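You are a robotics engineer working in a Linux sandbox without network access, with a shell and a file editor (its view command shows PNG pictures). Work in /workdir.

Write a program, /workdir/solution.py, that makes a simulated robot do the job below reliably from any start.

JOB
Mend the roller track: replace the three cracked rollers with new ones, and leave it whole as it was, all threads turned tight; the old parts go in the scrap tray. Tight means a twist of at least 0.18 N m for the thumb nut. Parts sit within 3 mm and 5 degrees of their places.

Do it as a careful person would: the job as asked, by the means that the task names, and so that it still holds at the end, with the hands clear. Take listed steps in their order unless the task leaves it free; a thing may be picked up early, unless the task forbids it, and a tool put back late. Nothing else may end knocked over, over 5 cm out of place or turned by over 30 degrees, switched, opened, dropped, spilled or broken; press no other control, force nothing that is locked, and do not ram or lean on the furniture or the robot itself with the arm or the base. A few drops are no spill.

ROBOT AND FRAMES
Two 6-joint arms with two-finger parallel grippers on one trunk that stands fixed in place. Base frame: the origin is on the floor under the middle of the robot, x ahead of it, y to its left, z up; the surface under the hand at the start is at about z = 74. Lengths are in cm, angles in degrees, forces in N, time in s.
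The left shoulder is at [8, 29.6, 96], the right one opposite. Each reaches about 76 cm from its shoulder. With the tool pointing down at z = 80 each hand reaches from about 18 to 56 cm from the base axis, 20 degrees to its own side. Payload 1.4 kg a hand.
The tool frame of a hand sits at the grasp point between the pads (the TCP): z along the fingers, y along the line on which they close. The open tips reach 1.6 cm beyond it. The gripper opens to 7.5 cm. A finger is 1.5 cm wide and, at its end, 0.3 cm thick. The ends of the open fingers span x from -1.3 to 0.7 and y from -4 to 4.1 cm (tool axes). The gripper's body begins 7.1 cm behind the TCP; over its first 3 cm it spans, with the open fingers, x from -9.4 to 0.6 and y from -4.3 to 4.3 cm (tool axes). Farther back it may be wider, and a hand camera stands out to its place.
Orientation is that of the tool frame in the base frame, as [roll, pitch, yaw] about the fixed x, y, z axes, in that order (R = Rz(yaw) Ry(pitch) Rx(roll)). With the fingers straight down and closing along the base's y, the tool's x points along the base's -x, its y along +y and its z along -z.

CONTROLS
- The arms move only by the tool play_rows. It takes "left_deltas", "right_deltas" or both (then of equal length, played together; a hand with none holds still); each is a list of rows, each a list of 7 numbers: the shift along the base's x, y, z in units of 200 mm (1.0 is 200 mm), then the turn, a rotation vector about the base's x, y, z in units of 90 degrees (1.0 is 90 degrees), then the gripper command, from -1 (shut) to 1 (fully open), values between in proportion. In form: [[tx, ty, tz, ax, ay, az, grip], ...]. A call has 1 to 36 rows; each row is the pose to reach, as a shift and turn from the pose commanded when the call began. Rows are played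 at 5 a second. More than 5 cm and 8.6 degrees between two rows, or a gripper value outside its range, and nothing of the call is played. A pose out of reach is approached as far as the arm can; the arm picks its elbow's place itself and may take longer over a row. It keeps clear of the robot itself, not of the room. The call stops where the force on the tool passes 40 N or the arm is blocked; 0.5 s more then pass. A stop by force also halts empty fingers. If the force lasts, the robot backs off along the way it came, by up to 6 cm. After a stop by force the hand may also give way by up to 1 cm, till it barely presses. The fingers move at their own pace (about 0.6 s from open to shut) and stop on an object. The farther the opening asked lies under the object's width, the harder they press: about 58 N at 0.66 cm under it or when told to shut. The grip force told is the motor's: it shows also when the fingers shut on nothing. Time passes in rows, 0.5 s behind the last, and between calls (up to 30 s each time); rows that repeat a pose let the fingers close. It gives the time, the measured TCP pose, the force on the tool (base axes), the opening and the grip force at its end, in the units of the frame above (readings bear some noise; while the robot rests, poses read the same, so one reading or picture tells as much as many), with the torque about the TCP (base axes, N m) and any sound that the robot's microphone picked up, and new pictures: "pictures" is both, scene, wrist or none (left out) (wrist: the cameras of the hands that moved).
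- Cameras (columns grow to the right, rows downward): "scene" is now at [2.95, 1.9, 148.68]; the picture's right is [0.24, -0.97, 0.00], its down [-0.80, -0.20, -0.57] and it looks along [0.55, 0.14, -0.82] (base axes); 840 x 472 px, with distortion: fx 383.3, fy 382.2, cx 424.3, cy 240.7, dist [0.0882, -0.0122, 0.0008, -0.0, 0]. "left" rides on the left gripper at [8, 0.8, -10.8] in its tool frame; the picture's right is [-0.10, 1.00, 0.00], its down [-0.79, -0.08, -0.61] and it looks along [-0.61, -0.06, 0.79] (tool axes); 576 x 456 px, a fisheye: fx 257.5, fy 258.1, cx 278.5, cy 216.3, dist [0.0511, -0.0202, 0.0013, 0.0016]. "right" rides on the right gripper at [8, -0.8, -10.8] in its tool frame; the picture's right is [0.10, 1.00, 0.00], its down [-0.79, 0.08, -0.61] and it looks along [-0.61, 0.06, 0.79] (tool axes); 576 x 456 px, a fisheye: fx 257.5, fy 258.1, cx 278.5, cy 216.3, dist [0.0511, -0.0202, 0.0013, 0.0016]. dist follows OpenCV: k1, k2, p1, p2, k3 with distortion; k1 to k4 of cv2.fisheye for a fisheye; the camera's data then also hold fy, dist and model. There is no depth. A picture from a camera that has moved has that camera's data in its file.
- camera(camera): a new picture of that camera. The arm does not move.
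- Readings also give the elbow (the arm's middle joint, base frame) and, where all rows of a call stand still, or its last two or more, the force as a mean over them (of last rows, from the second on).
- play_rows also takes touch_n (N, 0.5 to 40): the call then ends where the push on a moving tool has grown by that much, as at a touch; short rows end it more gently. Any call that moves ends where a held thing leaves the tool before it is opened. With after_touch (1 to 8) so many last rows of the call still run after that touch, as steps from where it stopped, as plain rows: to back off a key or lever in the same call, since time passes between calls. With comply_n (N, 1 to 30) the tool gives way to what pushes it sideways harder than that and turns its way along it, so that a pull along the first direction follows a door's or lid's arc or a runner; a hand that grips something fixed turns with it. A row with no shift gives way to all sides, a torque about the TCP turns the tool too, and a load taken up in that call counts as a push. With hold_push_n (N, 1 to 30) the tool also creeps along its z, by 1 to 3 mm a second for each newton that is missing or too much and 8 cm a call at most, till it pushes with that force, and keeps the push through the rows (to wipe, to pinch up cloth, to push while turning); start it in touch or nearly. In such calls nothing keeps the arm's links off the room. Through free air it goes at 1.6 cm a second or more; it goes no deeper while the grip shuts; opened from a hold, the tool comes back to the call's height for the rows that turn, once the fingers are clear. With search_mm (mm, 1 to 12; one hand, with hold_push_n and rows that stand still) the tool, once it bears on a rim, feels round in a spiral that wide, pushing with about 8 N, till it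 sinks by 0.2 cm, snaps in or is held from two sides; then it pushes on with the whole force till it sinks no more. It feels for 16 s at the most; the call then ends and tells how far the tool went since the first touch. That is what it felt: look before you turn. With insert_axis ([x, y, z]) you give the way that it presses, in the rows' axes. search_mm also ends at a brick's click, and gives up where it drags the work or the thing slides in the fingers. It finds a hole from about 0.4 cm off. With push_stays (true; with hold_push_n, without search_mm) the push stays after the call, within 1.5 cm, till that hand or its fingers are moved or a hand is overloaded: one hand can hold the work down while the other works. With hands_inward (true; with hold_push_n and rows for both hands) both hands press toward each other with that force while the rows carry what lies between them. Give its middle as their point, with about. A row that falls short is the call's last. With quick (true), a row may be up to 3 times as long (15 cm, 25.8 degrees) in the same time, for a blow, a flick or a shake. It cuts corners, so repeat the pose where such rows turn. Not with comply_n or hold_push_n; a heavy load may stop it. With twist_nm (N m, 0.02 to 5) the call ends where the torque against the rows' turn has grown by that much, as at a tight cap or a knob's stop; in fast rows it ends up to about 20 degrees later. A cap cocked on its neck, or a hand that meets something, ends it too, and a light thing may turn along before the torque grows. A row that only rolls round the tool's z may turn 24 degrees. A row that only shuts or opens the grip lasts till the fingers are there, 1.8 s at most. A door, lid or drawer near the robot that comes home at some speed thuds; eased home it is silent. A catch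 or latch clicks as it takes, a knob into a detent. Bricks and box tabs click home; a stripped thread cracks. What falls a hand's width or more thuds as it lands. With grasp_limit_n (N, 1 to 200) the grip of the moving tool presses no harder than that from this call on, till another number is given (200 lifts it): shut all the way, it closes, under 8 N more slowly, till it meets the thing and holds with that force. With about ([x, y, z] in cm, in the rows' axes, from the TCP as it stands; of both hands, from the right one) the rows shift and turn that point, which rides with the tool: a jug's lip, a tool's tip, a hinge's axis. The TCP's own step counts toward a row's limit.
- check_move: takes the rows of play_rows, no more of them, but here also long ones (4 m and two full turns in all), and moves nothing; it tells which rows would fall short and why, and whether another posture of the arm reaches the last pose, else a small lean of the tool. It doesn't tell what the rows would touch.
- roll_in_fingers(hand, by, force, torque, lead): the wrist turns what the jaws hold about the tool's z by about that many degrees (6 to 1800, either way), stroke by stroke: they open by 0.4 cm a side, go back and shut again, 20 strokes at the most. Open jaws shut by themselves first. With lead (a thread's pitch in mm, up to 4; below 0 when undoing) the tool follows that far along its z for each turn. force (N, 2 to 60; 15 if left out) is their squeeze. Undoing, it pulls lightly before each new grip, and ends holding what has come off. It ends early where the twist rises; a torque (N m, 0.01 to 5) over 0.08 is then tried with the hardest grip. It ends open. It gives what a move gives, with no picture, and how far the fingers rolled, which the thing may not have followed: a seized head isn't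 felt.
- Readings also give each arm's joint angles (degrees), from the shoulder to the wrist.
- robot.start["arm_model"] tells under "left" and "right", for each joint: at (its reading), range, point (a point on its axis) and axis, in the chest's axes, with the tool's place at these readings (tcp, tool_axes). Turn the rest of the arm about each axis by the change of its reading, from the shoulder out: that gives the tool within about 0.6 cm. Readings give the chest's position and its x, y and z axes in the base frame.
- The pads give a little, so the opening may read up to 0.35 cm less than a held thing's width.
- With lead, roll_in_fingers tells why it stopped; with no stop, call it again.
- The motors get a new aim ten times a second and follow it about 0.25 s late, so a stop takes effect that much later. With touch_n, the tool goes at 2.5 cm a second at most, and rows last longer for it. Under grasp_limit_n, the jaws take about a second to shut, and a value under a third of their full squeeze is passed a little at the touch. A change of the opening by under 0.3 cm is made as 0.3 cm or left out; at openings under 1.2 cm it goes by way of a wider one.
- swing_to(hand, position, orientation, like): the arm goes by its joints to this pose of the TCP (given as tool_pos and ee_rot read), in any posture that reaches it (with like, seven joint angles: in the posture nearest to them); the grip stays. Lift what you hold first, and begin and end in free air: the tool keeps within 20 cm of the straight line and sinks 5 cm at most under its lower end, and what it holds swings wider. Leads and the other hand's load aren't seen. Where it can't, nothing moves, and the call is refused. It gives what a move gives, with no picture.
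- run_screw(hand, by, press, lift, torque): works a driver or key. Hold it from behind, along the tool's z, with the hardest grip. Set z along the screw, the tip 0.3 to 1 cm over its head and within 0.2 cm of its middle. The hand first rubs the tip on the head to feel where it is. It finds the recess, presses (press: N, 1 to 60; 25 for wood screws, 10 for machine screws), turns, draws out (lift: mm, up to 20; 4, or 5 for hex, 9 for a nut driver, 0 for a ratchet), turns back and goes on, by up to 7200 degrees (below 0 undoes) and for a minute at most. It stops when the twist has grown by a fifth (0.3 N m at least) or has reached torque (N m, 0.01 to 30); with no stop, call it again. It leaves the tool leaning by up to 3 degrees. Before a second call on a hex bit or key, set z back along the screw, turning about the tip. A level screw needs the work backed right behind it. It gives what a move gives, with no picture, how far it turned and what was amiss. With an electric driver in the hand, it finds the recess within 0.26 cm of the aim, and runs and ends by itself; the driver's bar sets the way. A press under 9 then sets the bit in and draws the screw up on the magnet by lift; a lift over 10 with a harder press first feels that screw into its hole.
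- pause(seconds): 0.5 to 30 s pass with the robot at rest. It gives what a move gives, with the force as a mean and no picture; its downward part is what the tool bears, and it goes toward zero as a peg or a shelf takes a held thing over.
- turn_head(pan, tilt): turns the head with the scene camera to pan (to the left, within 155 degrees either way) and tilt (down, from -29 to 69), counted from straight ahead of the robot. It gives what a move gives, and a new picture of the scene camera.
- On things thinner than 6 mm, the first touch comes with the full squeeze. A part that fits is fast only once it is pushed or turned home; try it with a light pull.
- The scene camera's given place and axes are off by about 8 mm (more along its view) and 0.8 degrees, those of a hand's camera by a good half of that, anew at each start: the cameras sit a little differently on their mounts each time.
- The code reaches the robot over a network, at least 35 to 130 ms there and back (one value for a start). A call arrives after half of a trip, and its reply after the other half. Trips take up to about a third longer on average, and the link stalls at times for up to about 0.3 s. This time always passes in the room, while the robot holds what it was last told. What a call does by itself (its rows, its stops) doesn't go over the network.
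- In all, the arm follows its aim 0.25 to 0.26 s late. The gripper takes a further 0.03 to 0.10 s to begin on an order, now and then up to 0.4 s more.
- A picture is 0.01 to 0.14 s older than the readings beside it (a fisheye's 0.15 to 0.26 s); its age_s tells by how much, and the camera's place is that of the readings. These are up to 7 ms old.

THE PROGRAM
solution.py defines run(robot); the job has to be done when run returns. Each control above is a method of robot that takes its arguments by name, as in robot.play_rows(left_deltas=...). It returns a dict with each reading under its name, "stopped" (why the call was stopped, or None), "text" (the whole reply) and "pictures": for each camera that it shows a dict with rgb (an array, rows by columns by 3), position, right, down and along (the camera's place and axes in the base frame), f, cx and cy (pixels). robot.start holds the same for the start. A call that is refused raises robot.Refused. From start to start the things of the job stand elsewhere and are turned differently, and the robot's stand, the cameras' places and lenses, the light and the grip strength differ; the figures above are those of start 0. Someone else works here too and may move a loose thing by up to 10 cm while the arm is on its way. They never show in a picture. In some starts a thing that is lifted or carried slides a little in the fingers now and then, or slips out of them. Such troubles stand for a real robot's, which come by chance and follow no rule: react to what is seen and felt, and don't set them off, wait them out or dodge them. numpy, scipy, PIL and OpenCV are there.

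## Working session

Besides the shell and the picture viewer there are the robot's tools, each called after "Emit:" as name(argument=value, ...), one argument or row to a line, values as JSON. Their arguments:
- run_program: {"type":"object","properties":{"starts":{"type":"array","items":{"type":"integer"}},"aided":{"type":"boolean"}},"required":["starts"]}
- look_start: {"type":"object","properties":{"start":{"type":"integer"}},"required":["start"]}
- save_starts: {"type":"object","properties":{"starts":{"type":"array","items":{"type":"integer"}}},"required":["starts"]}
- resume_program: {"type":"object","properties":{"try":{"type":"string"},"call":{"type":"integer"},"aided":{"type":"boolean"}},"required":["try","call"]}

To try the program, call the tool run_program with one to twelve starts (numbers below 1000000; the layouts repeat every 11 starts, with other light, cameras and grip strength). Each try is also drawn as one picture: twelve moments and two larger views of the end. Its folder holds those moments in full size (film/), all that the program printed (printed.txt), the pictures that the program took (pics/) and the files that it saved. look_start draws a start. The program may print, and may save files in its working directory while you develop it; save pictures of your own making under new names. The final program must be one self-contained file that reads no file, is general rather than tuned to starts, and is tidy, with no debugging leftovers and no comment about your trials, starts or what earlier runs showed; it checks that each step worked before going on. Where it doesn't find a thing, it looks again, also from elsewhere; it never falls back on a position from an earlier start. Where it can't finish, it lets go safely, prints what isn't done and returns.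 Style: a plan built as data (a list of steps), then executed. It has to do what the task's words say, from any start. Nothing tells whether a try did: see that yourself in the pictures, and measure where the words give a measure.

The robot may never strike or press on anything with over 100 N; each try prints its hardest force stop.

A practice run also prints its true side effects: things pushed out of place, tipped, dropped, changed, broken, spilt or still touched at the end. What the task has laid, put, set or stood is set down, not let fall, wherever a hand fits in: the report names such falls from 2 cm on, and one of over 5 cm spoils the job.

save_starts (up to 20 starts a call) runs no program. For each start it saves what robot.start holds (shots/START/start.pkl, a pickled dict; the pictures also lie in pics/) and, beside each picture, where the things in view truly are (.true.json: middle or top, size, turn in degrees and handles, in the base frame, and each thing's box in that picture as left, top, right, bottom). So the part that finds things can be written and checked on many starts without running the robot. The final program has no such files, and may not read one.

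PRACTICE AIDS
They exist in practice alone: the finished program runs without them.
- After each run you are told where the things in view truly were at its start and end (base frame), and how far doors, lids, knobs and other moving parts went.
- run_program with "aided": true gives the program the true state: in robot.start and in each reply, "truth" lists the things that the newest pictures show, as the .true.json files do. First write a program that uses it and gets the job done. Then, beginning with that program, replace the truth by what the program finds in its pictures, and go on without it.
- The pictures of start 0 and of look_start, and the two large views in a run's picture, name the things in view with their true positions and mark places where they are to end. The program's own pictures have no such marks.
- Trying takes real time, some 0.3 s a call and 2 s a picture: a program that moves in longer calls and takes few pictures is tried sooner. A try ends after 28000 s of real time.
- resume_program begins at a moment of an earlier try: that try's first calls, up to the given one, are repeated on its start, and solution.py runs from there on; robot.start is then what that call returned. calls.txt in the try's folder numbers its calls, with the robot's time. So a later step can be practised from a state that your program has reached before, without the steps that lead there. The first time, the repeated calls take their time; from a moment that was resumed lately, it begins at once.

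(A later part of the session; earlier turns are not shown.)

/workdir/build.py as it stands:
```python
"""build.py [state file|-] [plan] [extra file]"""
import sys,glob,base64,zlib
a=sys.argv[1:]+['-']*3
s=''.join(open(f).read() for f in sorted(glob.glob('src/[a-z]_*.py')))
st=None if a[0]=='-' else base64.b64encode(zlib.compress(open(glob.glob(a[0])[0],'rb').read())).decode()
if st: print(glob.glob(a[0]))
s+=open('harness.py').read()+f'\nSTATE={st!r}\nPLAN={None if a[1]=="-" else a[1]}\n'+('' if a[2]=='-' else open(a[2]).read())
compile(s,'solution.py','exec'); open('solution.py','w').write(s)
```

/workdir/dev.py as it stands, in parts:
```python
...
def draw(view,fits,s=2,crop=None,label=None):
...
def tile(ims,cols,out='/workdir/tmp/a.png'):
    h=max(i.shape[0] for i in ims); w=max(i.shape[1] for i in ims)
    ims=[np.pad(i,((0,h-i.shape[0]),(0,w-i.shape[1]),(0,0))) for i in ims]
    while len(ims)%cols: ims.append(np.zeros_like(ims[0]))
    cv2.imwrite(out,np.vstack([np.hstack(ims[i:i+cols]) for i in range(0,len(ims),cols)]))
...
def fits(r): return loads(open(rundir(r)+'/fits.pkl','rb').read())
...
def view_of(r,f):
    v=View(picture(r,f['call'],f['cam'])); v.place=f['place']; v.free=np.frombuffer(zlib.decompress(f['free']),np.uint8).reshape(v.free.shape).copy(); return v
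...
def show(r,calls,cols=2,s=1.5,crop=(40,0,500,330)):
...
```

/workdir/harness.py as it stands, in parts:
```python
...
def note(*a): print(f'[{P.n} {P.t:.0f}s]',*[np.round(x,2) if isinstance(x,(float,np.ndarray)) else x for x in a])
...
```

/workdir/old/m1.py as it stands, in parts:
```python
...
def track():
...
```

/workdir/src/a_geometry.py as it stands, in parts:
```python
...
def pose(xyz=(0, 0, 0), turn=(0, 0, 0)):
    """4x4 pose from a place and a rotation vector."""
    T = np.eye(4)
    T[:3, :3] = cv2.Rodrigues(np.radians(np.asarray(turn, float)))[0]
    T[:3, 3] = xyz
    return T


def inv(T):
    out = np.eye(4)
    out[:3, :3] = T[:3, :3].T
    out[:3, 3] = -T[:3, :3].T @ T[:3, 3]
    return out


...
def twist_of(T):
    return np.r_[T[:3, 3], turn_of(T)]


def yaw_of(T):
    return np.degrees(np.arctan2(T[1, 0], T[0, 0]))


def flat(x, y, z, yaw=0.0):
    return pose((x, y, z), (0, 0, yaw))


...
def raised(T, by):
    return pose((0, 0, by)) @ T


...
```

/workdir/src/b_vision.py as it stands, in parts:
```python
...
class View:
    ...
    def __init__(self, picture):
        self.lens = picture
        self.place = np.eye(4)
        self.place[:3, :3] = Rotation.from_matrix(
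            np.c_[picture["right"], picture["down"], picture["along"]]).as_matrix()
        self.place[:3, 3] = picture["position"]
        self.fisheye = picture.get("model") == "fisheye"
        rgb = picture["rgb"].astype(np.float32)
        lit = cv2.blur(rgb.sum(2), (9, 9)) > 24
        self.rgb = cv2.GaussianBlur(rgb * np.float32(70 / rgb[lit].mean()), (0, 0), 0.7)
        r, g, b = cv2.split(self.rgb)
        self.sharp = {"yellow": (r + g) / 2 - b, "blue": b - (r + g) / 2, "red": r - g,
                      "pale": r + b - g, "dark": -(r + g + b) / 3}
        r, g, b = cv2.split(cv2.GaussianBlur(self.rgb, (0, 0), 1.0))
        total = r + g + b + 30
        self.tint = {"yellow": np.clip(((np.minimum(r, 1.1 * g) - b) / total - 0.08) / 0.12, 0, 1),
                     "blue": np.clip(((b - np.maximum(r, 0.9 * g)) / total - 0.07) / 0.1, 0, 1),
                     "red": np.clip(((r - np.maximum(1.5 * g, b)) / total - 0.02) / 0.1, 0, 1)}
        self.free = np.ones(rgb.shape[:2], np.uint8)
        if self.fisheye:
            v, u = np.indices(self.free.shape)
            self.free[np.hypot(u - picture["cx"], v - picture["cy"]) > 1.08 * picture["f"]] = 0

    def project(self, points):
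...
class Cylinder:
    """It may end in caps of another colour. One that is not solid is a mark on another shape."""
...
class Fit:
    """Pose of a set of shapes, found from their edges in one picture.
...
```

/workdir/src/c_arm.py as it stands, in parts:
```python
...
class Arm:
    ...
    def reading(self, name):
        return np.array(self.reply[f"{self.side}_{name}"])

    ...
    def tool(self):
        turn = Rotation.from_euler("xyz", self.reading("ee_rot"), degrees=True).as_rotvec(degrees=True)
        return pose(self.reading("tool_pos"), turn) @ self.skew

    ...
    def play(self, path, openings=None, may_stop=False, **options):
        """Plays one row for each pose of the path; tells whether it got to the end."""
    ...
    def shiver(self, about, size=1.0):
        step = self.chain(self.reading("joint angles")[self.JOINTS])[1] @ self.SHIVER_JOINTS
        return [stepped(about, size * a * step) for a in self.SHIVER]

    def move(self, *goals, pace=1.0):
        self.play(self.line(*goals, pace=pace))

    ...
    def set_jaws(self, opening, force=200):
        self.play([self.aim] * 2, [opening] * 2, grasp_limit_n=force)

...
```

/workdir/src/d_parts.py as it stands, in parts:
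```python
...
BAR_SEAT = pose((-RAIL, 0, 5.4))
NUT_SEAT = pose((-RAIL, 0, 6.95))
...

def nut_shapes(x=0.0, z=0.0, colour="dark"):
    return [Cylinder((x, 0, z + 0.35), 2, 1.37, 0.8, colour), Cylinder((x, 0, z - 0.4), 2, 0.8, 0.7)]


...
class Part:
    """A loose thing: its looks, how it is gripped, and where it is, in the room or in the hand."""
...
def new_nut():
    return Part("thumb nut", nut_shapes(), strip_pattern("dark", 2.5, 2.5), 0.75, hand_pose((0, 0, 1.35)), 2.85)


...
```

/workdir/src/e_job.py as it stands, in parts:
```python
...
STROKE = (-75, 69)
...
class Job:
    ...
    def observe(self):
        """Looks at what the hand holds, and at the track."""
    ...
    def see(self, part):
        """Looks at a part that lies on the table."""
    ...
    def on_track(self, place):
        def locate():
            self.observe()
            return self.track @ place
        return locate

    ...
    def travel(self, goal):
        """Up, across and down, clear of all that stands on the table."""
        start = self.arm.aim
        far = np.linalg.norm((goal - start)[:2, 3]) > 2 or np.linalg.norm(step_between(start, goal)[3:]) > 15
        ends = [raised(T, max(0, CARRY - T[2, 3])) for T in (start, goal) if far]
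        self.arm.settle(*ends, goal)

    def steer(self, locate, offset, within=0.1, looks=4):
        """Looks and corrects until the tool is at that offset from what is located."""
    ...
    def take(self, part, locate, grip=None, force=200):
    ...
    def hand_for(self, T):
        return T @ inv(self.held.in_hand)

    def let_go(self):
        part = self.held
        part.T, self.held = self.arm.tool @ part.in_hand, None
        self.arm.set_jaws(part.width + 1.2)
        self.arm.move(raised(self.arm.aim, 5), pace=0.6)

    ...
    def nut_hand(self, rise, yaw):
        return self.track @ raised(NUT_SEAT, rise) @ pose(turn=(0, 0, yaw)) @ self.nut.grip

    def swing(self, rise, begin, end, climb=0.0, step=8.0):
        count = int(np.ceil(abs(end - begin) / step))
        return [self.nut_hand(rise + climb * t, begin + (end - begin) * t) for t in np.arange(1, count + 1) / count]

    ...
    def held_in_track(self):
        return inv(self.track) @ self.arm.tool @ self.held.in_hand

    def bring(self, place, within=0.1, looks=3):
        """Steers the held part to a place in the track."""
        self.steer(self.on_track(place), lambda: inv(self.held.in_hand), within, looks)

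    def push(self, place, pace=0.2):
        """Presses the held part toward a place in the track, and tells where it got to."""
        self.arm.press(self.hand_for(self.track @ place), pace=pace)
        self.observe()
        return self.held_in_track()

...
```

View /workdir/tmp/a.png

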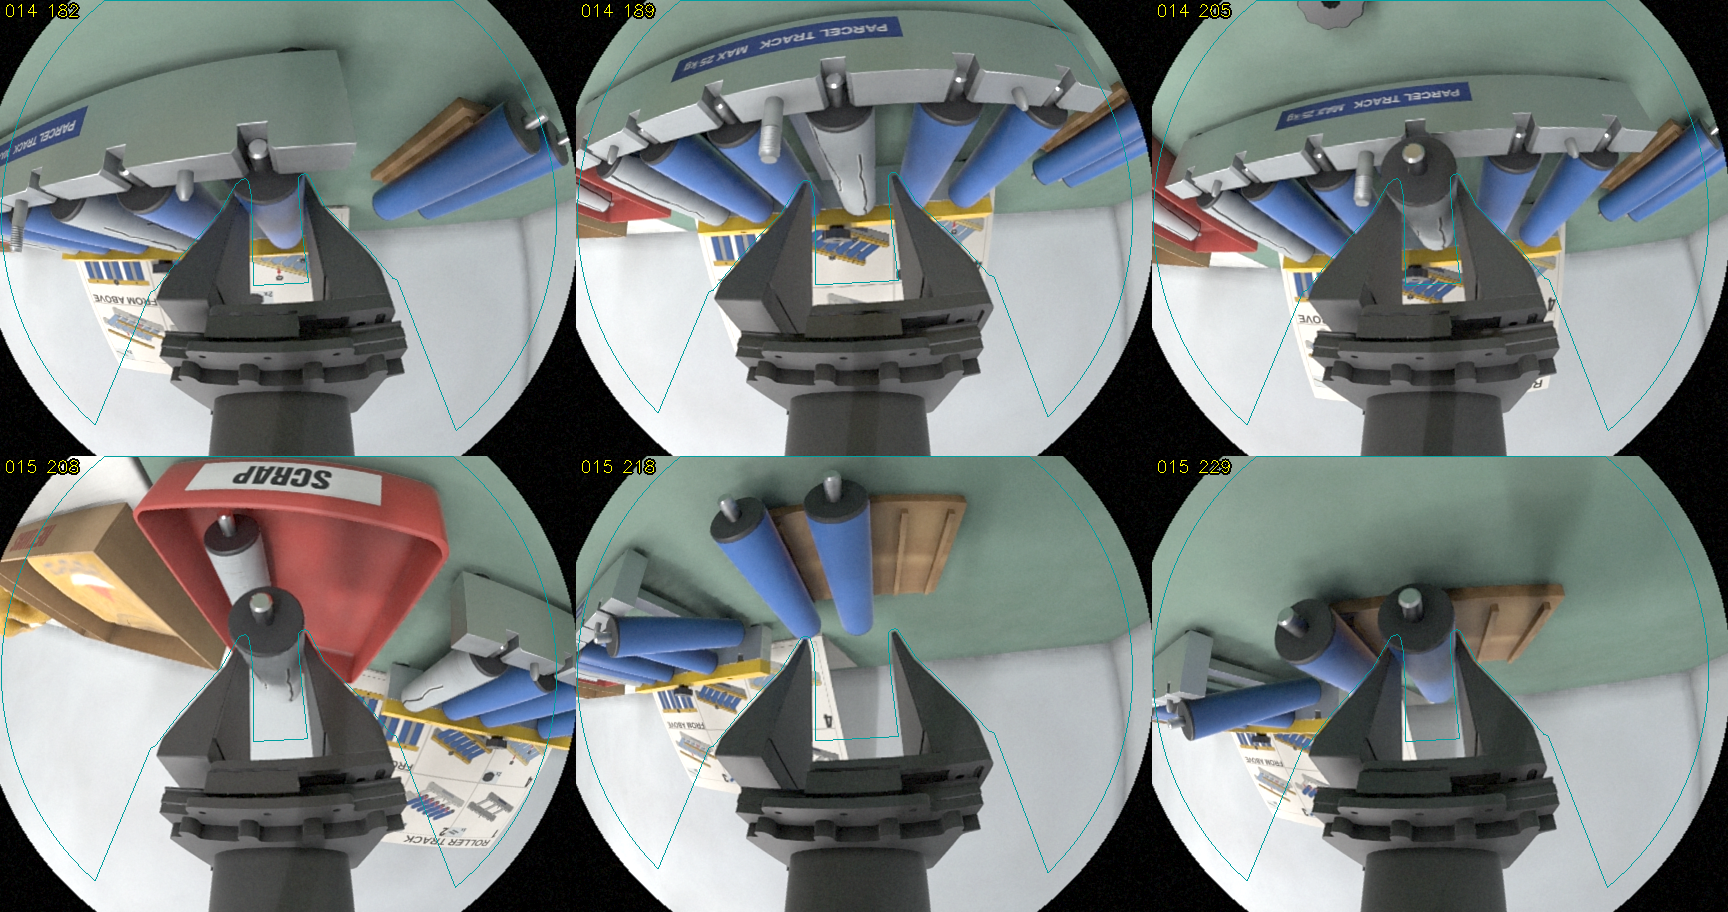

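```bash
cd /workdir && python -c "
from dev import *
for r in ('014','015'):
    F,C=fits(r)
    for n,k,d in C:
        if 205<=n<=218 and k!='camera' or r=='015' and 340<=n and k!='camera': print(r,n,d['time'],d['left_tool_pos'],d['left_ee_rot'],d['left_force'],d['left_gripper_width'],d['left_gripper_force'],d['left_elbow'])
ims=[]
for r,c in (('014',211),('014',218),('015',211),('015',342),('015',347),('015',349)):
    F,_=fits(r); c=min({f['call'] for f in F},key=lambda x:abs(x-c))
    f=[f for f in F if f['call']==c][0]; v=view_of(r,f); ims.append(draw(v,[],1.0,None,f'{r} {c}'))
tile(ims,3)
"; diff runs/014_start5/solution.py runs/015_start5/solution.py | cut -c1-200
```

```text
014 206 436.0 [45.93, 15.61, 85.03] [178.5, 36.0, -177.1] [1.8, -0.2, -0.6] 3.08 52.8 [16.6, 25.29, 120.6]
014 207 441.7 [48.07, -13.22, 81.61] [-158.0, 34.3, -167.5] [-0.7, 0.1, -0.4] 3.08 52.6 [22.4, 12.49, 110.7]
014 210 444.9 [48.28, -13.95, 77.67] [-166.3, 36.7, -171.4] [0.5, 0.2, -1.7] 3.08 52.6 [23.09, 10.31, 106.79]
014 212 448.1 [48.71, -14.21, 76.89] [-164.9, 37.7, -170.4] [-0.1, 0.6, 0.8] 3.08 52.8 [23.32, 10.18, 106.39]
014 213 449.7 [48.61, -14.25, 76.89] [-164.9, 37.6, -170.6] [-0.3, 0.0, -0.3] 4.4 0.1 [23.18, 10.21, 106.39]
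014 214 451.2 [48.78, -14.11, 81.28] [-165.6, 37.6, -170.7] [-1.7, 1.7, -0.3] 4.4 0.0 [22.8, 10.69, 107.81]
014 215 459.0 [50.26, 43.55, 82.96] [179.9, 39.1, 169.5] [0.1, 1.1, -0.1] 4.4 0.2 [19.99, 35.58, 118.89]
014 216 460.0 [50.27, 43.52, 82.95] [179.9, 39.1, 169.4] [0.2, 0.1, 0.1] 4.4 0.0 [19.99, 35.58, 118.89]
014 217 461.0 [50.31, 43.52, 82.96] [179.8, 39.2, 169.4] [0.7, -1.2, 0.0] 4.68 0.0 [19.99, 35.58, 118.89]
015 206 436.4 [45.92, 15.62, 85.12] [178.2, 35.9, -177.4] [2.0, -0.3, -0.9] 3.05 53.4 [16.6, 25.21, 120.61]
015 207 441.8 [48.09, -13.19, 82.13] [-158.4, 34.7, -167.6] [-0.2, 0.4, -0.9] 3.05 53.5 [22.18, 12.62, 110.81]
015 210 445.1 [48.6, -13.97, 78.79] [-166.4, 37.1, -171.2] [0.4, -0.7, -1.4] 3.05 53.5 [23.11, 10.38, 106.88]
015 212 448.2 [48.48, -13.94, 77.15] [-166.8, 37.0, -171.6] [-1.9, 0.4, -1.2] 3.05 53.0 [23.3, 10.2, 106.29]
015 213 449.5 [48.57, -14.08, 77.27] [-166.4, 37.4, -171.5] [-0.7, -0.1, 0.2] 4.37 0.0 [23.2, 10.22, 106.3]
015 214 450.9 [48.72, -14.06, 81.87] [-166.1, 37.5, -171.3] [-1.8, 3.0, -0.8] 4.37 0.1 [22.8, 10.81, 107.9]
015 215 458.7 [50.13, 43.5, 83.11] [179.6, 39.1, 169.1] [-0.8, -0.5, 0.8] 4.37 0.1 [19.9, 35.49, 118.99]
015 216 459.7 [50.13, 43.52, 83.12] [179.6, 39.1, 169.1] [-1.2, -0.3, 0.3] 4.37 0.0 [19.9, 35.49, 118.99]
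015 217 460.7 [50.04, 43.45, 83.07] [179.8, 38.9, 169.2] [-0.7, -0.6, 0.9] 4.65 0.1 [19.9, 35.49, 118.99]
015 340 654.3 [33.51, 11.74, 81.67] [179.8, 0.3, 93.7] [0.5, 0.9, 0.1] 4.37 0.0 [17.21, 20.91, 119.32]
015 341 655.5 [33.53, 11.76, 81.66] [179.9, 0.3, 93.7] [-1.1, 1.0, -0.2] 3.47 0.2 [17.21, 20.91, 119.32]
015 343 658.7 [33.23, 11.93, 79.15] [179.7, 0.1, 92.9] [-0.1, 0.9, 0.6] 3.47 0.2 [18.0, 20.2, 118.7]
015 346 662.0 [33.14, 11.87, 76.14] [179.7, -0.4, 93.0] [0.6, 0.4, 1.0] 3.47 0.1 [19.32, 19.0, 117.6]
015 348 663.4 [33.13, 11.89, 76.16] [179.7, -0.5, 93.0] [-0.1, 0.8, -0.5] 1.96 53.2 [19.31, 19.0, 117.5]
015 350 665.1 [34.16, 11.75, 85.35] [179.5, -0.2, 93.0] [-1.1, 1.1, 0.2] 0.0 41.1 [16.3, 21.7, 119.89]
481a482,483
>         if np.linalg.norm(lag[:3]) > 1.0 and np.linalg.norm(self.reading("force")) > 5:
>             raise Trouble("the hand meets something")
594c596
<                 hand_pose((-4, 0, 0.7), 0, 38), 3.2)
---
>                 hand_pose((-4, 0, 1.0 if colour == "blue" else 0.7), 0, 38), 3.2)
687c689
<         spread = LEVEL[:5] + (0.1,) if part is self.nut else LEVEL
---
>         spread = (1.5, 1.5, 0.05, 0.1, 0.1, 0.1) if part is self.nut else (1.5, 1.5, 0.7, 0.7, 0.7, 4)
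852c854
<         spot = lambda: levelled(self.tray.T, TABLE + 2.0) @ pose((-0.5, side, 0), (-12, 0, 0))
---
>         spot = lambda: self.tray.T @ pose((-0.5, side, 0), (-12, 0, 0))
893c895
<         for place in (in_slot(slot, 9.3, 4.0, 8), in_slot(slot, 9.2, 4.0, 4), in_slot(slot, 8.9, 3.8, -0.3)):
---
>         for place in (in_slot(slot, 9.3, 4.0, 8), in_slot(slot, 9.2, 4.0, 4), in_slot(slot, 8.75, 3.75, -0.3)):
990,991c992,993
< STATE='eJy1WglYFEf2R0VFkmgSNZpDHe9RAUGUw6tbjY6KwTAewWNCZqBxRmFmqqcniIaIKKiIird4IIogGlQQNXgx7nt7b/beTTZ772bvZM9ssps9/1XV1T2DupH/9yXD9820Ve+9+v1+VfXqdbel3a3ZPaKiohb6XCQqa9xm0q2E0KaetEn1uXwa6cGv7YtnL15
< PLAN=[("seat_roller",13.0)]+[x for s in (2.6,-13.0) for x in [("draw_roller",s),("scrap_roller",),("fetch_roller",),("seat_roller",s)]]+[("seat_bar",),("fetch_nut",)]
---
> STATE='eJy1Wgd4E0f2t003ofeEIrpowr3QdilBBBMHFCBOQDiSvbYEtqRZrWIMcTDFBhsTDJhmEkwzhmAwpoUu7s31S65fcrma6y13ubtccv3u/2Z2diWDL/j/fYn4PnmYee33m5k3b2dVHmfN6RQTE7PY7yYxyyZtJrFlBLu6YJfqd/s10om3HU/Ne2o56byMy7r
> PLAN=None
```

View /workdir/tmp/a.png

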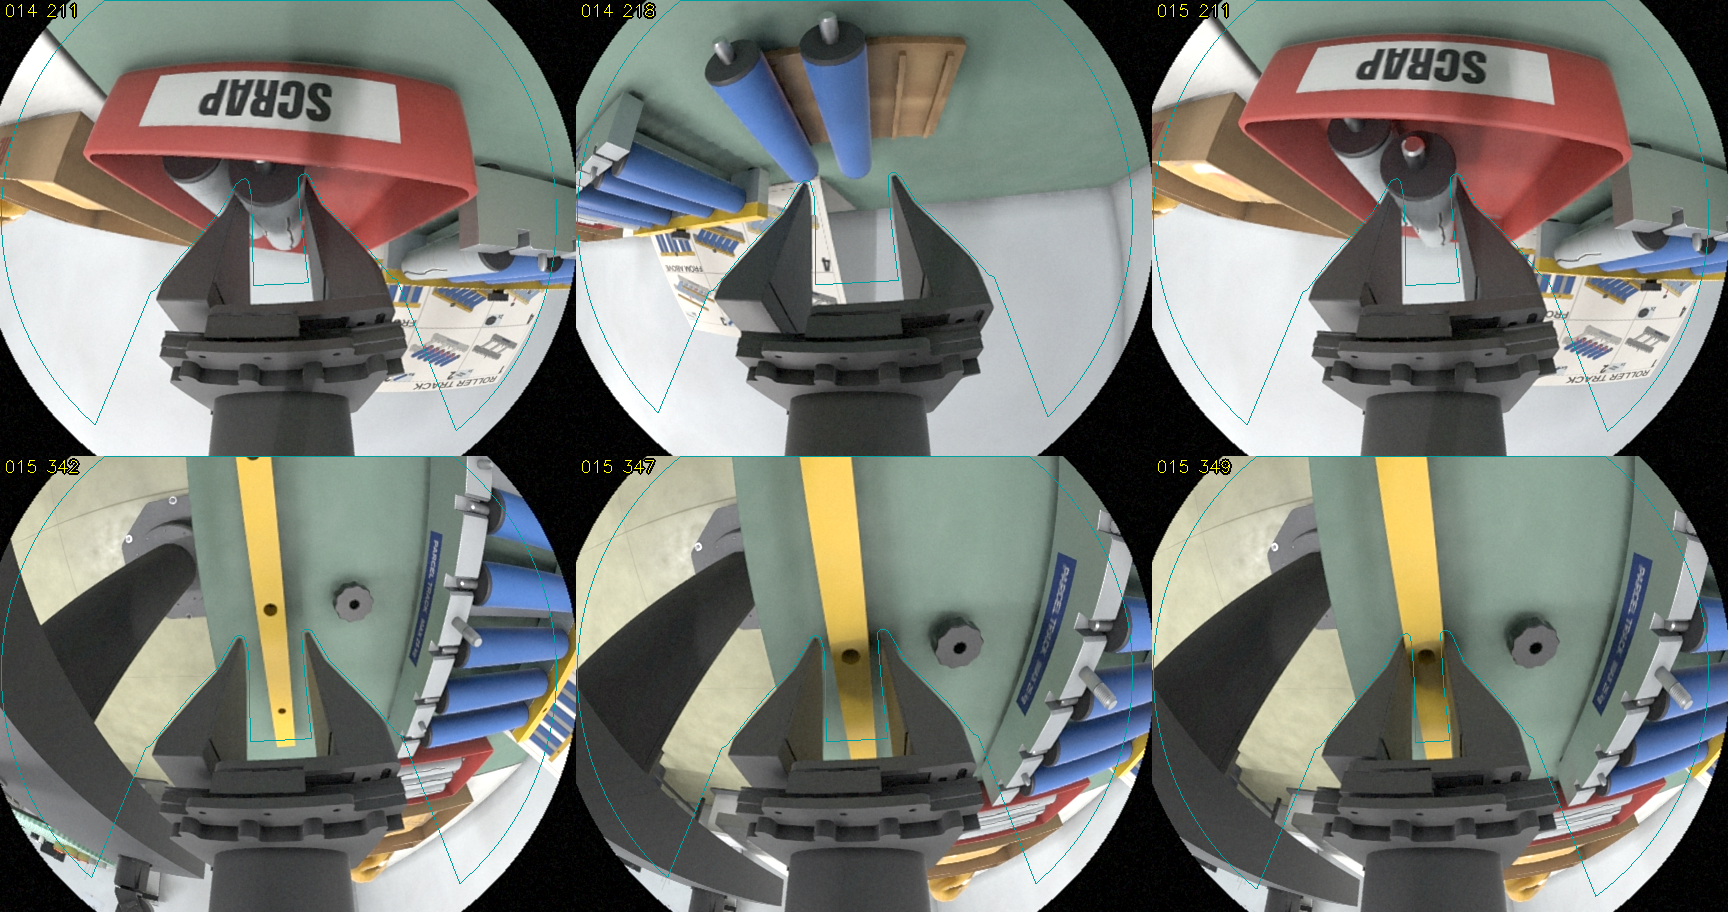

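```bash
cd /workdir && cat > x2.py <<'E'

def nutwhere(job,tag):
    T=inv(NUT_SEAT)@job.held_in_track()
    note(tag,twist_of(T@pose(turn=(0,0,-yaw_of(T)))),'yaw',yaw_of(T),'F',job.arm.reading('force'),'M',job.arm.reading('moment'),'w',job.arm.width,'inhand',twist_of(job.nut.grip@job.nut.in_hand))
def start_nut(job):
    arm=job.arm; end,begin=STROKE
    at=lambda rise,yaw: raised(NUT_SEAT,rise)@pose(turn=(0,0,yaw))
    job.bring(at(1.7,begin),0.06,5); nutwhere(job,'over')
    job.push(at(0.3,begin)); nutwhere(job,'pressed')
    arm.play([job.hand_for(job.track@at(0.3,y)) for y in np.linspace(begin,end,19)[1:]]); job.observe(); nutwhere(job,'turned')
    low=arm.tool[2,3]; arm.move(job.hand_for(job.track@at(2.0,end))); note('pull',arm.tool[2,3]-low,arm.reading('force'))
    job.push(at(0.5,end)); nutwhere(job,'back')
    job.held=None
def run_nut(job,n):
    arm=job.arm; end,begin=STROKE; rise=0.75; climb=-0.05
    for k in range(n):
        arm.set_jaws(4.3)
        path=job.swing(rise,end,begin); arm.play(path+arm.shiver(path[-1]))
        if k%4==0: job.steer(job.on_track(np.eye(4)),lambda: inv(job.track)@job.nut_hand(rise,begin),0.15,2)
        arm.set_jaws(0,30)
        m0=arm.reading('moment')
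        ok=arm.play(job.swing(rise-0.1,begin,end,climb,8 if rise>0.15 else 3),may_stop=True,twist_nm=0.3)
        rise+=climb
        T=inv(NUT_SEAT)@inv(job.track)@arm.tool@inv(job.nut.grip)
        note('stroke',k,ok,rise,T[:3,3],yaw_of(T),m0,arm.reading('moment'),arm.reading('force'),arm.width)
        if not ok: break
    arm.set_jaws(4.3); arm.move(raised(arm.aim,5))
E
ls runs/014_start5/state*; python build.py 'runs/014*/state_8_*' '[("seat_bar",),("fetch_nut",),("start_nut",),("run_nut",20)]' x2.py
```

```text
runs/014_start5/state_10_214.pkl
runs/014_start5/state_11_228.pkl
runs/014_start5/state_7_166.pkl
runs/014_start5/state_8_184.pkl
runs/014_start5/state_9_205.pkl
['runs/014_start5/state_8_184.pkl']
```

Emit:
resume_program(
  try="014_start5",
  call=184,
)

```text
start 5: the program ran to its end; ended at 466 s after 38 calls; force stops 0; side effects: none; picture: runs/016_start5/film.png
truly, at the start (base frame, cm): track frame middle [54.6, 13.3, 77.6], turned -86.0 degrees; blue roller middle [53.8, 48.0, 76.4], turned -100.0 degrees; blue roller middle [54.0, 21.1, 78.0], turned -86.0 degrees; blue roller middle [52.9, 42.9, 76.4], turned -100.0 degrees; blue roller middle [54.8, 10.7, 78.0], turned -86.0 degrees; blue roller middle [55.2, 5.5, 78.0], turned -86.0 degrees; blue roller middle [52.1, 37.8, 76.4], turned -100.0 degrees; guide bar middle [45.9, 12.7, 79.4], turned -86.0 degrees; guide bar middle [63.3, 13.9, 79.4], turned -86.0 degrees; thumb nut middle [45.9, 12.7, 80.9], turned -86.0 degrees; thumb nut middle [63.3, 13.9, 80.9], turned -86.0 degrees; cracked roller middle [53.6, 26.3, 78.0], turned -86.0 degrees; cracked roller middle [54.4, 15.9, 78.0], turned -86.0 degrees; cracked roller middle [55.5, 0.4, 78.0],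 turned -86.0 degrees; scrap top [52.8, -13.3, 74.4], turned -90.0 degrees; scrap tray middle [52.8, -13.3, 76.0], turned -90.0 degrees
truly, at the end (base frame, cm): track frame middle [54.6, 13.3, 77.6], turned -86.0 degrees; blue roller middle [53.7, 26.4, 78.0], turned -86.0 degrees; blue roller middle [54.0, 21.0, 78.0], turned -86.0 degrees; blue roller middle [53.0, 42.9, 76.4], turned -100.0 degrees; blue roller middle [54.8, 10.6, 78.0], turned -86.0 degrees; blue roller middle [55.2, 5.5, 78.0], turned -86.0 degrees; blue roller middle [52.1, 37.8, 76.4], turned -100.0 degrees; guide bar middle [45.9, 12.7, 79.4], turned -86.0 degrees; guide bar middle [63.3, 13.9, 79.4], turned -86.0 degrees; thumb nut middle [39.2, 12.2, 74.7], turned -112.0 degrees; thumb nut middle [63.3, 13.9, 80.9], turned -86.0 degrees; cracked roller middle [52.7, -16.8, 76.0], turned -90.0 degrees; cracked roller middle [54.4, 15.8, 78.0], turned -86.0 degrees; cracked roller middle [55.5, 0.3, 78.0], turned -86.0 degrees; scrap top [52.7, -13.6, 74.4], turned -89.0 degrees; glasses case middle [37.8, -42.0, 75.8], turned -3.0 degrees
[184 407s] STEP 8 ('seat_bar',)
[204 439s] bar [-0.01 -0.02  3.14  0.16 -0.01 -0.03] [ 0.3 -0.1 -1.3]
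[206 442s] bar [ 0.05 -0.05  2.88 -0.05 -0.41  0.08] [-0.4 -0.1  1.8]
[208 445s] bar [ 0.07 -0.05  2.87  0.04 -0.66  0.18] [ 1.2 -0.1  5.3]
[210 448s] bar [ 0.07 -0.04  2.85  0.12 -1.31  0.09] [-0.8 -0.8  8.6]
[212 451s] bar [ 0.1  -0.05  2.86  0.29 -1.5   0.2 ] [-1.6 -0.7 10.2]
[214 454s] STEP 9 ('fetch_nut',)
Traceback (most recent call last):
  File "solution.py", line 987, in run
    f(*plan[k][1:]) if f else globals()[plan[k][0]](job,*plan[k][1:])
    ~^^^^^^^^^^^^^^
  File "solution.py", line 915, in fetch_nut
    self.take(self.nut, lambda: self.see(self.nut), force=30)
    ~~~~~~~~~^^^^^^^^^^^^^^^^^^^^^^^^^^^^^^^^^^^^^^^^^^^^^^^^
  File "solution.py", line 730, in take
    self.steer(locate, lambda: grip, 0.15, 3)
    ~~~~~~~~~~^^^^^^^^^^^^^^^^^^^^^^^^^^^^^^^
  File "solution.py", line 718, in steer
    goal = locate() @ offset()
           ~~~~~~^^
  File "solution.py", line 915, in <lambda>
    self.take(self.nut, lambda: self.see(self.nut), force=30)
                                ~~~~~~~~^^^^^^^^^^
  File "solution.py", line 696, in see
    raise Trouble(f"the {part.name} is not where it was")
<run_path>.Trouble: the thumb nut is not where it was
```

```bash
cd /workdir && python -c "
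from dev import *
F,C=fits('016')
print([(f['call'],len(f['shapes']),round(f['share'],2)) for f in F])
show('016',[203,206,212,218,220,222],cols=2,s=1.3,crop=(20,0,540,330))
"
```

```text
[(187, 4, 1.0), (189, 4, 1.0), (190, 4, 1.0), (192, 4, 1.0), (194, 4, 1.0), (196, 4, 0.9), (198, 4, 0.83), (198, 35, 0.89), (200, 4, 0.81), (200, 35, 0.88), (202, 4, 0.84), (202, 35, 0.9), (204, 4, 0.83), (204, 35, 0.88), (206, 4, 0.9), (206, 35, 0.89), (208, 4, 0.83), (208, 35, 0.89), (210, 4, 0.92), (210, 35, 0.88), (212, 4, 0.81), (212, 35, 0.88), (217, 2, 0.63), (217, 2, 0.62), (217, 2, 0.63), (217, 2, 0.64), (217, 2, 0.65), (217, 2, 0.62), (219, 2, 0.61), (219, 2, 0.61), (219, 2, 0.57), (219, 2, 0.62), (219, 2, 0.61), (219, 2, 0.59), (220, 2, 0.62), (220, 2, 0.7), (220, 2, 0.66), (220, 2, 0.68), (220, 2, 0.63), (220, 2, 0.63), (222, 2, 0.43), (222, 2, 0.43), (222, 2, 0.42), (222, 2, 0.43), (222, 2, 0.42), (222, 2, 0.43)]
```

View /workdir/tmp/a.png

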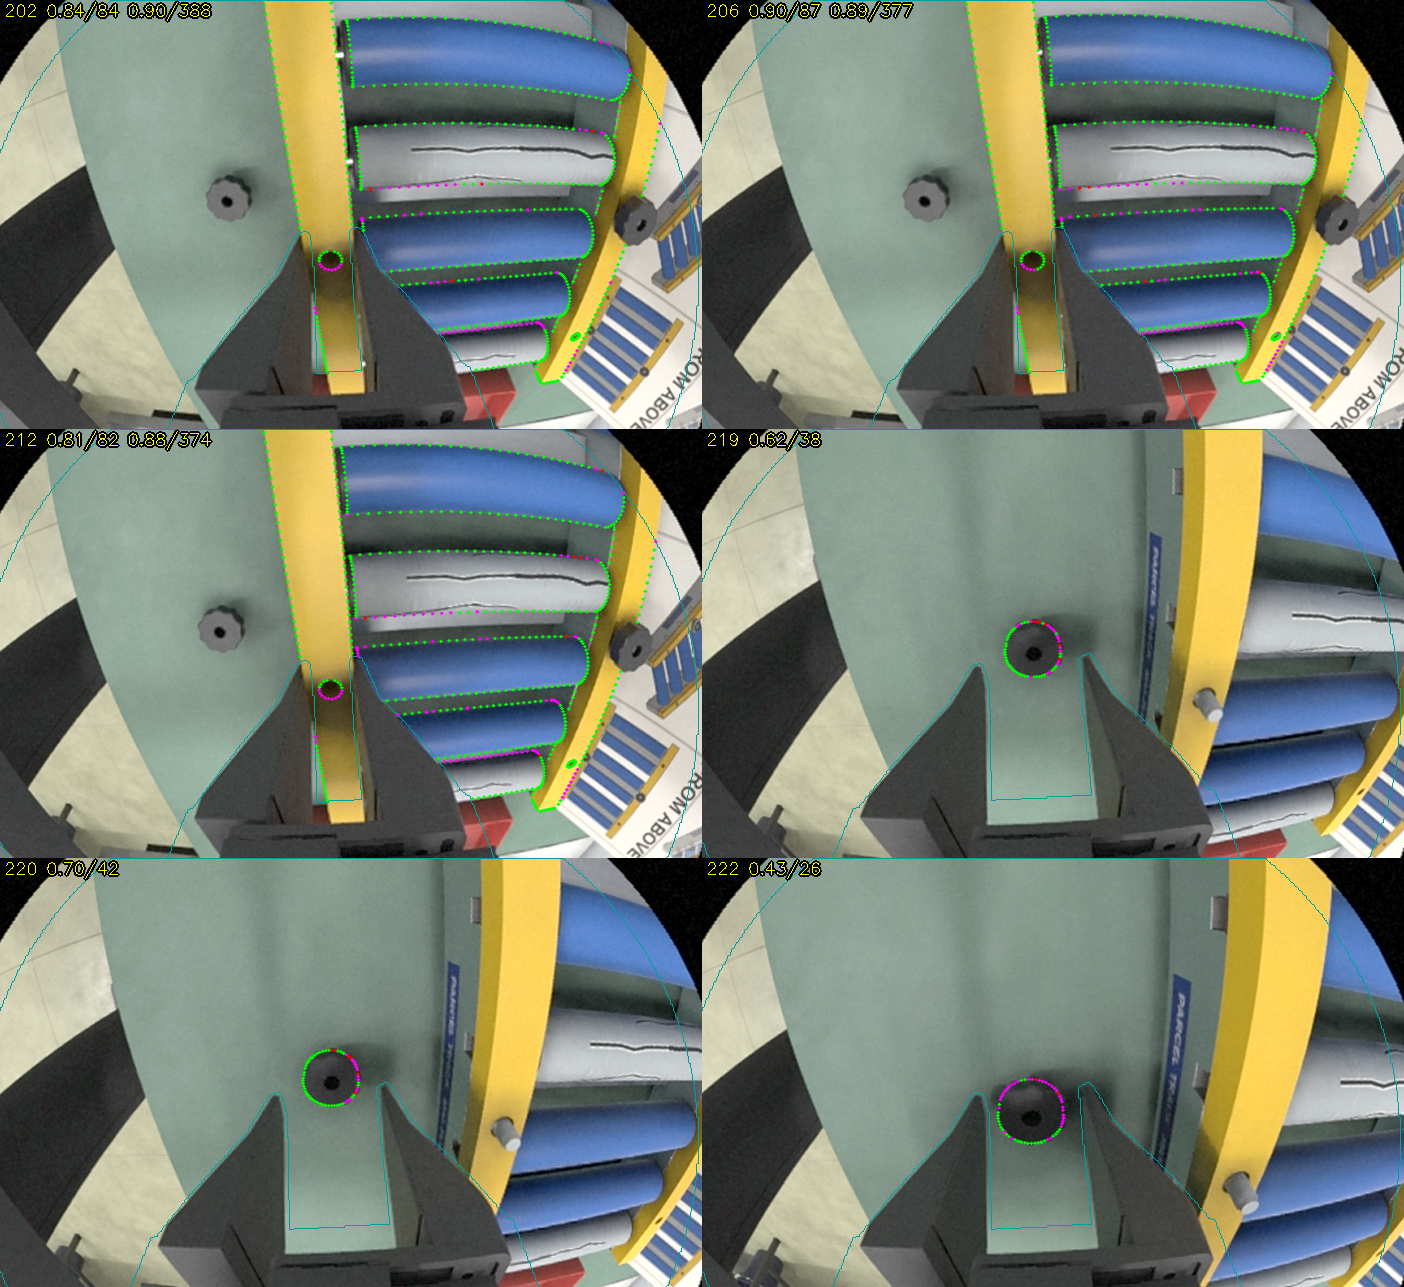

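```bash
cd /workdir && python - <<'E'
import re
s=open('src/b_vision.py').read()
s=s.replace('''"pale": r + b - g, "dark": -(r + g + b) / 3}''','''"pale": r + b - g, "dark": -(r + g + b) / 3, "black": -45 * np.log(r + g + b + 15)}''')
open('src/b_vision.py','w').write(s)
E
python -c "
from dev import *
ims=[]
F,C=fits('016')
for c in (217,219,222):
  f=[f for f in F if f['call']==c][0]; v=view_of('016',f)
  for r in (0.4,):
    sh=[Cylinder((0,0,0.35),2,1.37,0.8,'black'),Cylinder((0,0,-0.4),2,0.8,0.7),Cylinder((0,0,0.75),2,r,0,'black',2.0,solid=False)]
    g=Fit(v,sh,*f['a'],**f['kw']); print(c,r,g.share,g.count,g.T[:3,3]); u=v.project(g.T[:3,3]); ims.append(draw(v,[g],5,(u[0]-45,u[1]-45,90,90),f'{c} {g.share:.2f}'))
F,C=fits('012')
cs=[f for f in F if len(f['shapes'])==2]
print([(f['call'],round(f['share'],2)) for f in cs])
for f in cs[:3]:
    v=view_of('012',f); g=Fit(v,sh,*f['a'],**f['kw']); u=v.project(g.T[:3,3]); ims.append(draw(v,[g],5,(u[0]-45,u[1]-45,90,90),f'{f[\"call\"]} {g.share:.2f}'))
tile(ims,3)
"
```

```text
217 0.4 0.6948739192298984 55 [39.09 12.15 74.95]
219 0.4 0.7888118555156377 60 [39.14 12.08 74.95]
222 0.4 0.6737828103980498 47 [39.18 11.99 74.95]
[(98, 0.59), (101, 0.59)]
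```

View /workdir/tmp/a.png

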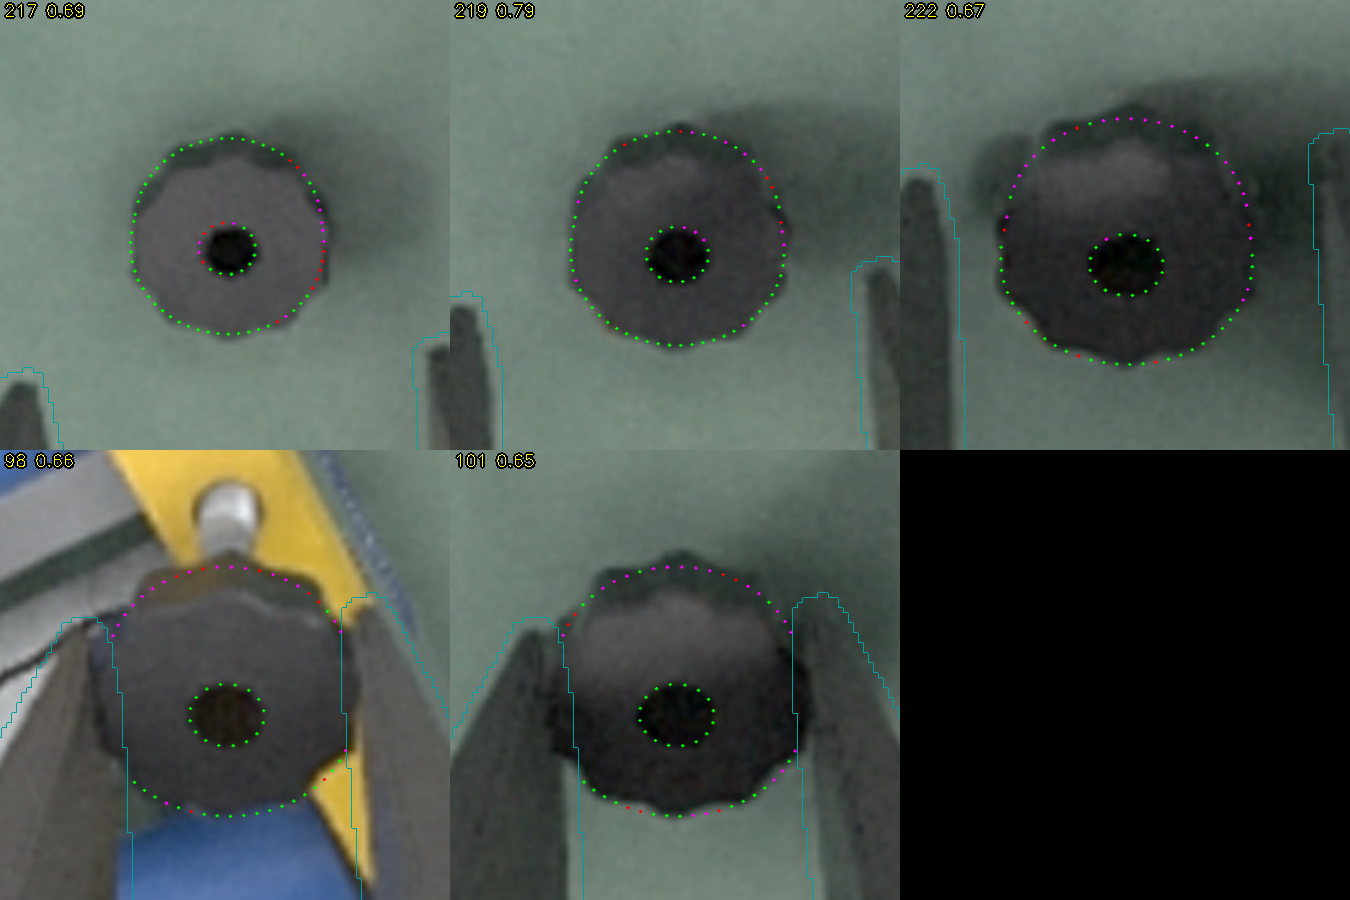

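```bash
cd /workdir && python - <<'E'
s=open('src/d_parts.py').read()
s=s.replace('''    return Part("thumb nut", nut_shapes(), strip''','''    bore = [Cylinder((0, 0, 0.75), 2, 0.39, 0, "black", 3.0, solid=False)]
    return Part("thumb nut", nut_shapes() + bore, strip''').replace('def nut_shapes(x=0.0, z=0.0, colour="dark")','def nut_shapes(x=0.0, z=0.0, colour="black")').replace('2, 1.37, 0.8, colour','2, 1.4, 0.8, colour')
open('src/d_parts.py','w').write(s)
E
cat > x2.py <<'E'

def seek(job,force=4,mm=4):
    arm=job.arm; t=P.t
    arm.play([arm.aim]*2,may_stop=True,hold_push_n=force,search_mm=mm); arm.aim=arm.tool
    note('seek took',P.t-t)
def barwhere(job,tag): note(tag, twist_of(inv(BAR_SEAT) @ job.held_in_track()), job.arm.reading("force"),'inhand',twist_of(job.bar.grip@job.bar.in_hand))
def bar_test(job):
    arm=job.arm
    job.take(job.bar, lambda: job.see(job.bar))
    job.travel(job.hand_for(job.track @ raised(BAR_SEAT, 4)))
    for dx,dy,yaw in ((0.2,0,0),(0,0.2,0),(-0.15,-0.15,0.7),(0,0,0)):
        job.bring(raised(BAR_SEAT, 3.3)@flat(dx,dy,0,yaw), 0.1, 3); barwhere(job,('over',dx,dy))
        seek(job); job.observe(); barwhere(job,'sought')
        job.push(raised(BAR_SEAT,-0.5)); barwhere(job,'pushed')
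        if dx or dy: arm.move(job.hand_for(job.track@raised(BAR_SEAT,3.8)),pace=0.3)
    job.let_go(); job.bar_on=True
def nutwhere(job,tag):
    T=inv(NUT_SEAT)@job.held_in_track()
    note(tag,twist_of(T@pose(turn=(0,0,-yaw_of(T)))),'yaw',yaw_of(T),'F',job.arm.reading('force'),'M',job.arm.reading('moment'),'w',job.arm.width,'inhand',twist_of(job.nut.grip@job.nut.in_hand))
def start_nut(job):
    arm=job.arm; end,begin=STROKE
    at=lambda rise,yaw,dx=0,dy=0: raised(NUT_SEAT,rise)@flat(dx,dy,0,yaw)
    for dx,dy in ((0.2,0),(0,0.2),(-0.15,-0.15),(0,0)):
        job.bring(at(1.7,begin,dx,dy),0.1,3); nutwhere(job,('over',dx,dy))
        job.push(at(0.5,begin,dx,dy)); nutwhere(job,'pressed')
        seek(job); job.observe(); nutwhere(job,'sought')
        if dx or dy: arm.move(job.hand_for(job.track@at(2.4,begin)),pace=0.3)
    job.push(at(0.3,begin)); nutwhere(job,'pressed')
    arm.play([job.hand_for(job.track@at(0.3,y)) for y in np.linspace(begin,end,19)[1:]]); job.observe(); nutwhere(job,'turned')
    low=arm.tool[2,3]; arm.move(job.hand_for(job.track@at(2.0,end))); note('pull',arm.tool[2,3]-low,arm.reading('force'))
    job.push(at(0.5,end)); nutwhere(job,'back')
    job.held=None
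def run_nut(job,n):
    arm=job.arm; end,begin=STROKE; rise=0.75; climb=-0.05
    for k in range(n):
        arm.set_jaws(4.3)
        path=job.swing(rise,end,begin); arm.play(path+arm.shiver(path[-1]))
        if k%4==0: job.steer(job.on_track(np.eye(4)),lambda: inv(job.track)@job.nut_hand(rise,begin),0.15,2)
        arm.set_jaws(0,30)
        m0=arm.reading('moment')
        ok=arm.play(job.swing(rise-0.1,begin,end,climb,8 if rise>0.15 else 4),may_stop=True,twist_nm=0.3)
        rise+=climb
        T=inv(NUT_SEAT)@inv(job.track)@arm.tool@inv(job.nut.grip)
        note('stroke',k,ok,rise,T[:3,3],yaw_of(T),m0,arm.reading('moment'),arm.reading('force'),arm.width)
        if not ok: break
    arm.set_jaws(4.3); arm.move(raised(arm.aim,5))
E
python build.py 'runs/014*/state_8_*' '[("bar_test",),("fetch_nut",),("start_nut",),("run_nut",20)]' x2.py
```

```text
['runs/014_start5/state_8_184.pkl']
```

Emit:
resume_program(
  try="014_start5",
  call=184,
)

```text
start 5: the program ran to its end; ended at 685 s after 116 calls; force stops 0; side effects: rt nut0 is still touched; picture: runs/017_start5/film.png
truly, at the start (base frame, cm): track frame middle [54.6, 13.3, 77.6], turned -86.0 degrees; blue roller middle [53.8, 48.0, 76.4], turned -100.0 degrees; blue roller middle [54.0, 21.1, 78.0], turned -86.0 degrees; blue roller middle [52.9, 42.9, 76.4], turned -100.0 degrees; blue roller middle [54.8, 10.7, 78.0], turned -86.0 degrees; blue roller middle [55.2, 5.5, 78.0], turned -86.0 degrees; blue roller middle [52.1, 37.8, 76.4], turned -100.0 degrees; guide bar middle [45.9, 12.7, 79.4], turned -86.0 degrees; guide bar middle [63.3, 13.9, 79.4], turned -86.0 degrees; thumb nut middle [45.9, 12.7, 80.9], turned -86.0 degrees; thumb nut middle [63.3,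 13.9, 80.9], turned -86.0 degrees; cracked roller middle [53.6, 26.3, 78.0], turned -86.0 degrees; cracked roller middle [54.4, 15.9, 78.0], turned -86.0 degrees; cracked roller middle [55.5, 0.4, 78.0], turned -86.0 degrees; scrap top [52.8, -13.3, 74.4], turned -90.0 degrees; scrap tray middle [52.8, -13.3, 76.0], turned -90.0 degrees
truly, at the end (base frame, cm): track frame middle [54.6, 13.3, 77.6], turned -86.0 degrees; blue roller middle [53.7, 26.4, 78.0], turned -86.0 degrees; blue roller middle [54.0, 21.0, 78.0], turned -86.0 degrees; blue roller middle [53.0, 42.9, 76.4], turned -100.0 degrees; blue roller middle [54.8, 10.6, 78.0], turned -86.0 degrees; blue roller middle [55.2, 5.5, 78.0], turned -86.0 degrees; blue roller middle [52.1, 37.8, 76.4], turned -100.0 degrees; guide bar middle [45.9, 12.6, 79.4], turned -86.0 degrees; guide bar middle [63.3, 13.9, 79.4], turned -86.0 degrees; thumb nut middle [44.7, 13.7, 81.3], turned -109.0 degrees; thumb nut middle [63.3, 13.9, 80.9], turned -86.0 degrees; cracked roller middle [52.7, -16.8, 76.0], turned -90.0 degrees; cracked roller middle [54.4, 15.8, 78.0], turned -86.0 degrees; cracked roller middle [55.5, 0.3, 78.0], turned -86.0 degrees; scrap top [52.7, -13.6, 74.4], turned -89.0 degrees; glasses case middle [37.8, -42.0, 75.8], turned -3.0 degrees
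] pressed [-0.06 -0.34  0.76 -0.56 -0.22  0.  ] yaw 68.92 F [-1.1 -1.1  0.3] M [ 0.03  0.02 -0.03] w 2.83 inhand [ 0.33 -0.03 -0.08 -0.17  2.8  -0.05]
[279 641s]   !! None ['the left tool went since the first touch: [0.04, -0.02, 0.01]']
[279 641s] seek took 17.4
[280 641s] sought [ 0.01 -0.39  0.76 -2.26 -1.53  0.03] yaw 68.54 F [0.8 0.2 5. ] M [0.05 0.03 0.03] w 2.83 inhand [ 0.34 -0.02 -0.08 -0.19  3.   -0.05]
[287 651s] ('over', 0, 0) [ 0.12 -0.06  1.91 -0.02 -0.38 -0.  ] yaw 69.0 F [-0.5  1.3  0. ] M [-0.01  0.01  0.01] w 2.83 inhand [ 0.33 -0.03 -0.08 -0.28  3.43 -0.04]
[289 654s] pressed [ 0.08 -0.11  0.75 -0.41 -0.29  0.  ] yaw 68.81 F [ 1.3 -0.6  0.7] M [ 0.04  0.01 -0.02] w 2.83 inhand [ 0.33 -0.04 -0.08 -0.27  3.51 -0.05]
[290 671s]   !! None ['the left tool went since the first touch: [0.06, -0.01, 0.02]']
[290 671s] seek took 17.4
[291 671s] sought [ 0.14 -0.16  0.75 -1.79 -1.    0.02] yaw 69.05 F [0.7 0.7 5.2] M [ 0.04 -0.02 -0.02] w 2.83 inhand [ 0.33 -0.03 -0.08 -0.29  3.58 -0.04]
[293 674s] pressed [ 0.15 -0.17  0.75 -0.76 -0.66  0.  ] yaw 69.11 F [0.4 0.5 7.1] M [ 0.08  0.01 -0.01] w 2.83 inhand [ 0.33 -0.03 -0.08 -0.32  3.65 -0.04]
[295 679s] turned [ 0.01  0.11  0.75 -0.64 -3.19  0.04] yaw -74.18 F [ 0.  -0.6  8. ] M [-0.07 -0.05 -0.03] w 2.83 inhand [ 0.32 -0.04 -0.08 -0.34  3.71 -0.04]
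[296 680s] pull 0.17 [-0.8  0.7  0. ]
[298 683s] back [-0.4   0.35  0.75 -0.2  -2.25  0.01] yaw -75.61 F [-1.2  0.3  4.8] M [-0.03  0.04  0.02] w 2.83 inhand [ 0.32 -0.03 -0.08 -0.41  3.83 -0.04]
[298 683s] STEP 11 ('run_nut', 20)
Traceback (most recent call last):
  File "solution.py", line 988, in run
    f(*plan[k][1:]) if f else globals()[plan[k][0]](job,*plan[k][1:])
                              ~~~~~~~~~~~~~~~~~~~~~^^^^^^^^^^^^^^^^^^
  File "solution.py", line 1031, in run_nut
    path=job.swing(rise,end,begin); arm.play(path+arm.shiver(path[-1]))
                                    ~~~~~~~~^^^^^^^^^^^^^^^^^^^^^^^^^^^
  File "solution.py", line 448, in play
    self.reply = self.robot.play_rows(**{f"{self.side}_deltas": rows}, **options)
                 ~~~~~~~~~~~~~~~~~~~~^^^^^^^^^^^^^^^^^^^^^^^^^^^^^^^^^^^^^^^^^^^^
  File "solution.py", line 941, in g
    r=f(**kw); s.n+=1; s.t=r.get('time',s.t)
Refused: row 1 steps farther than a row can; nothing moved
```

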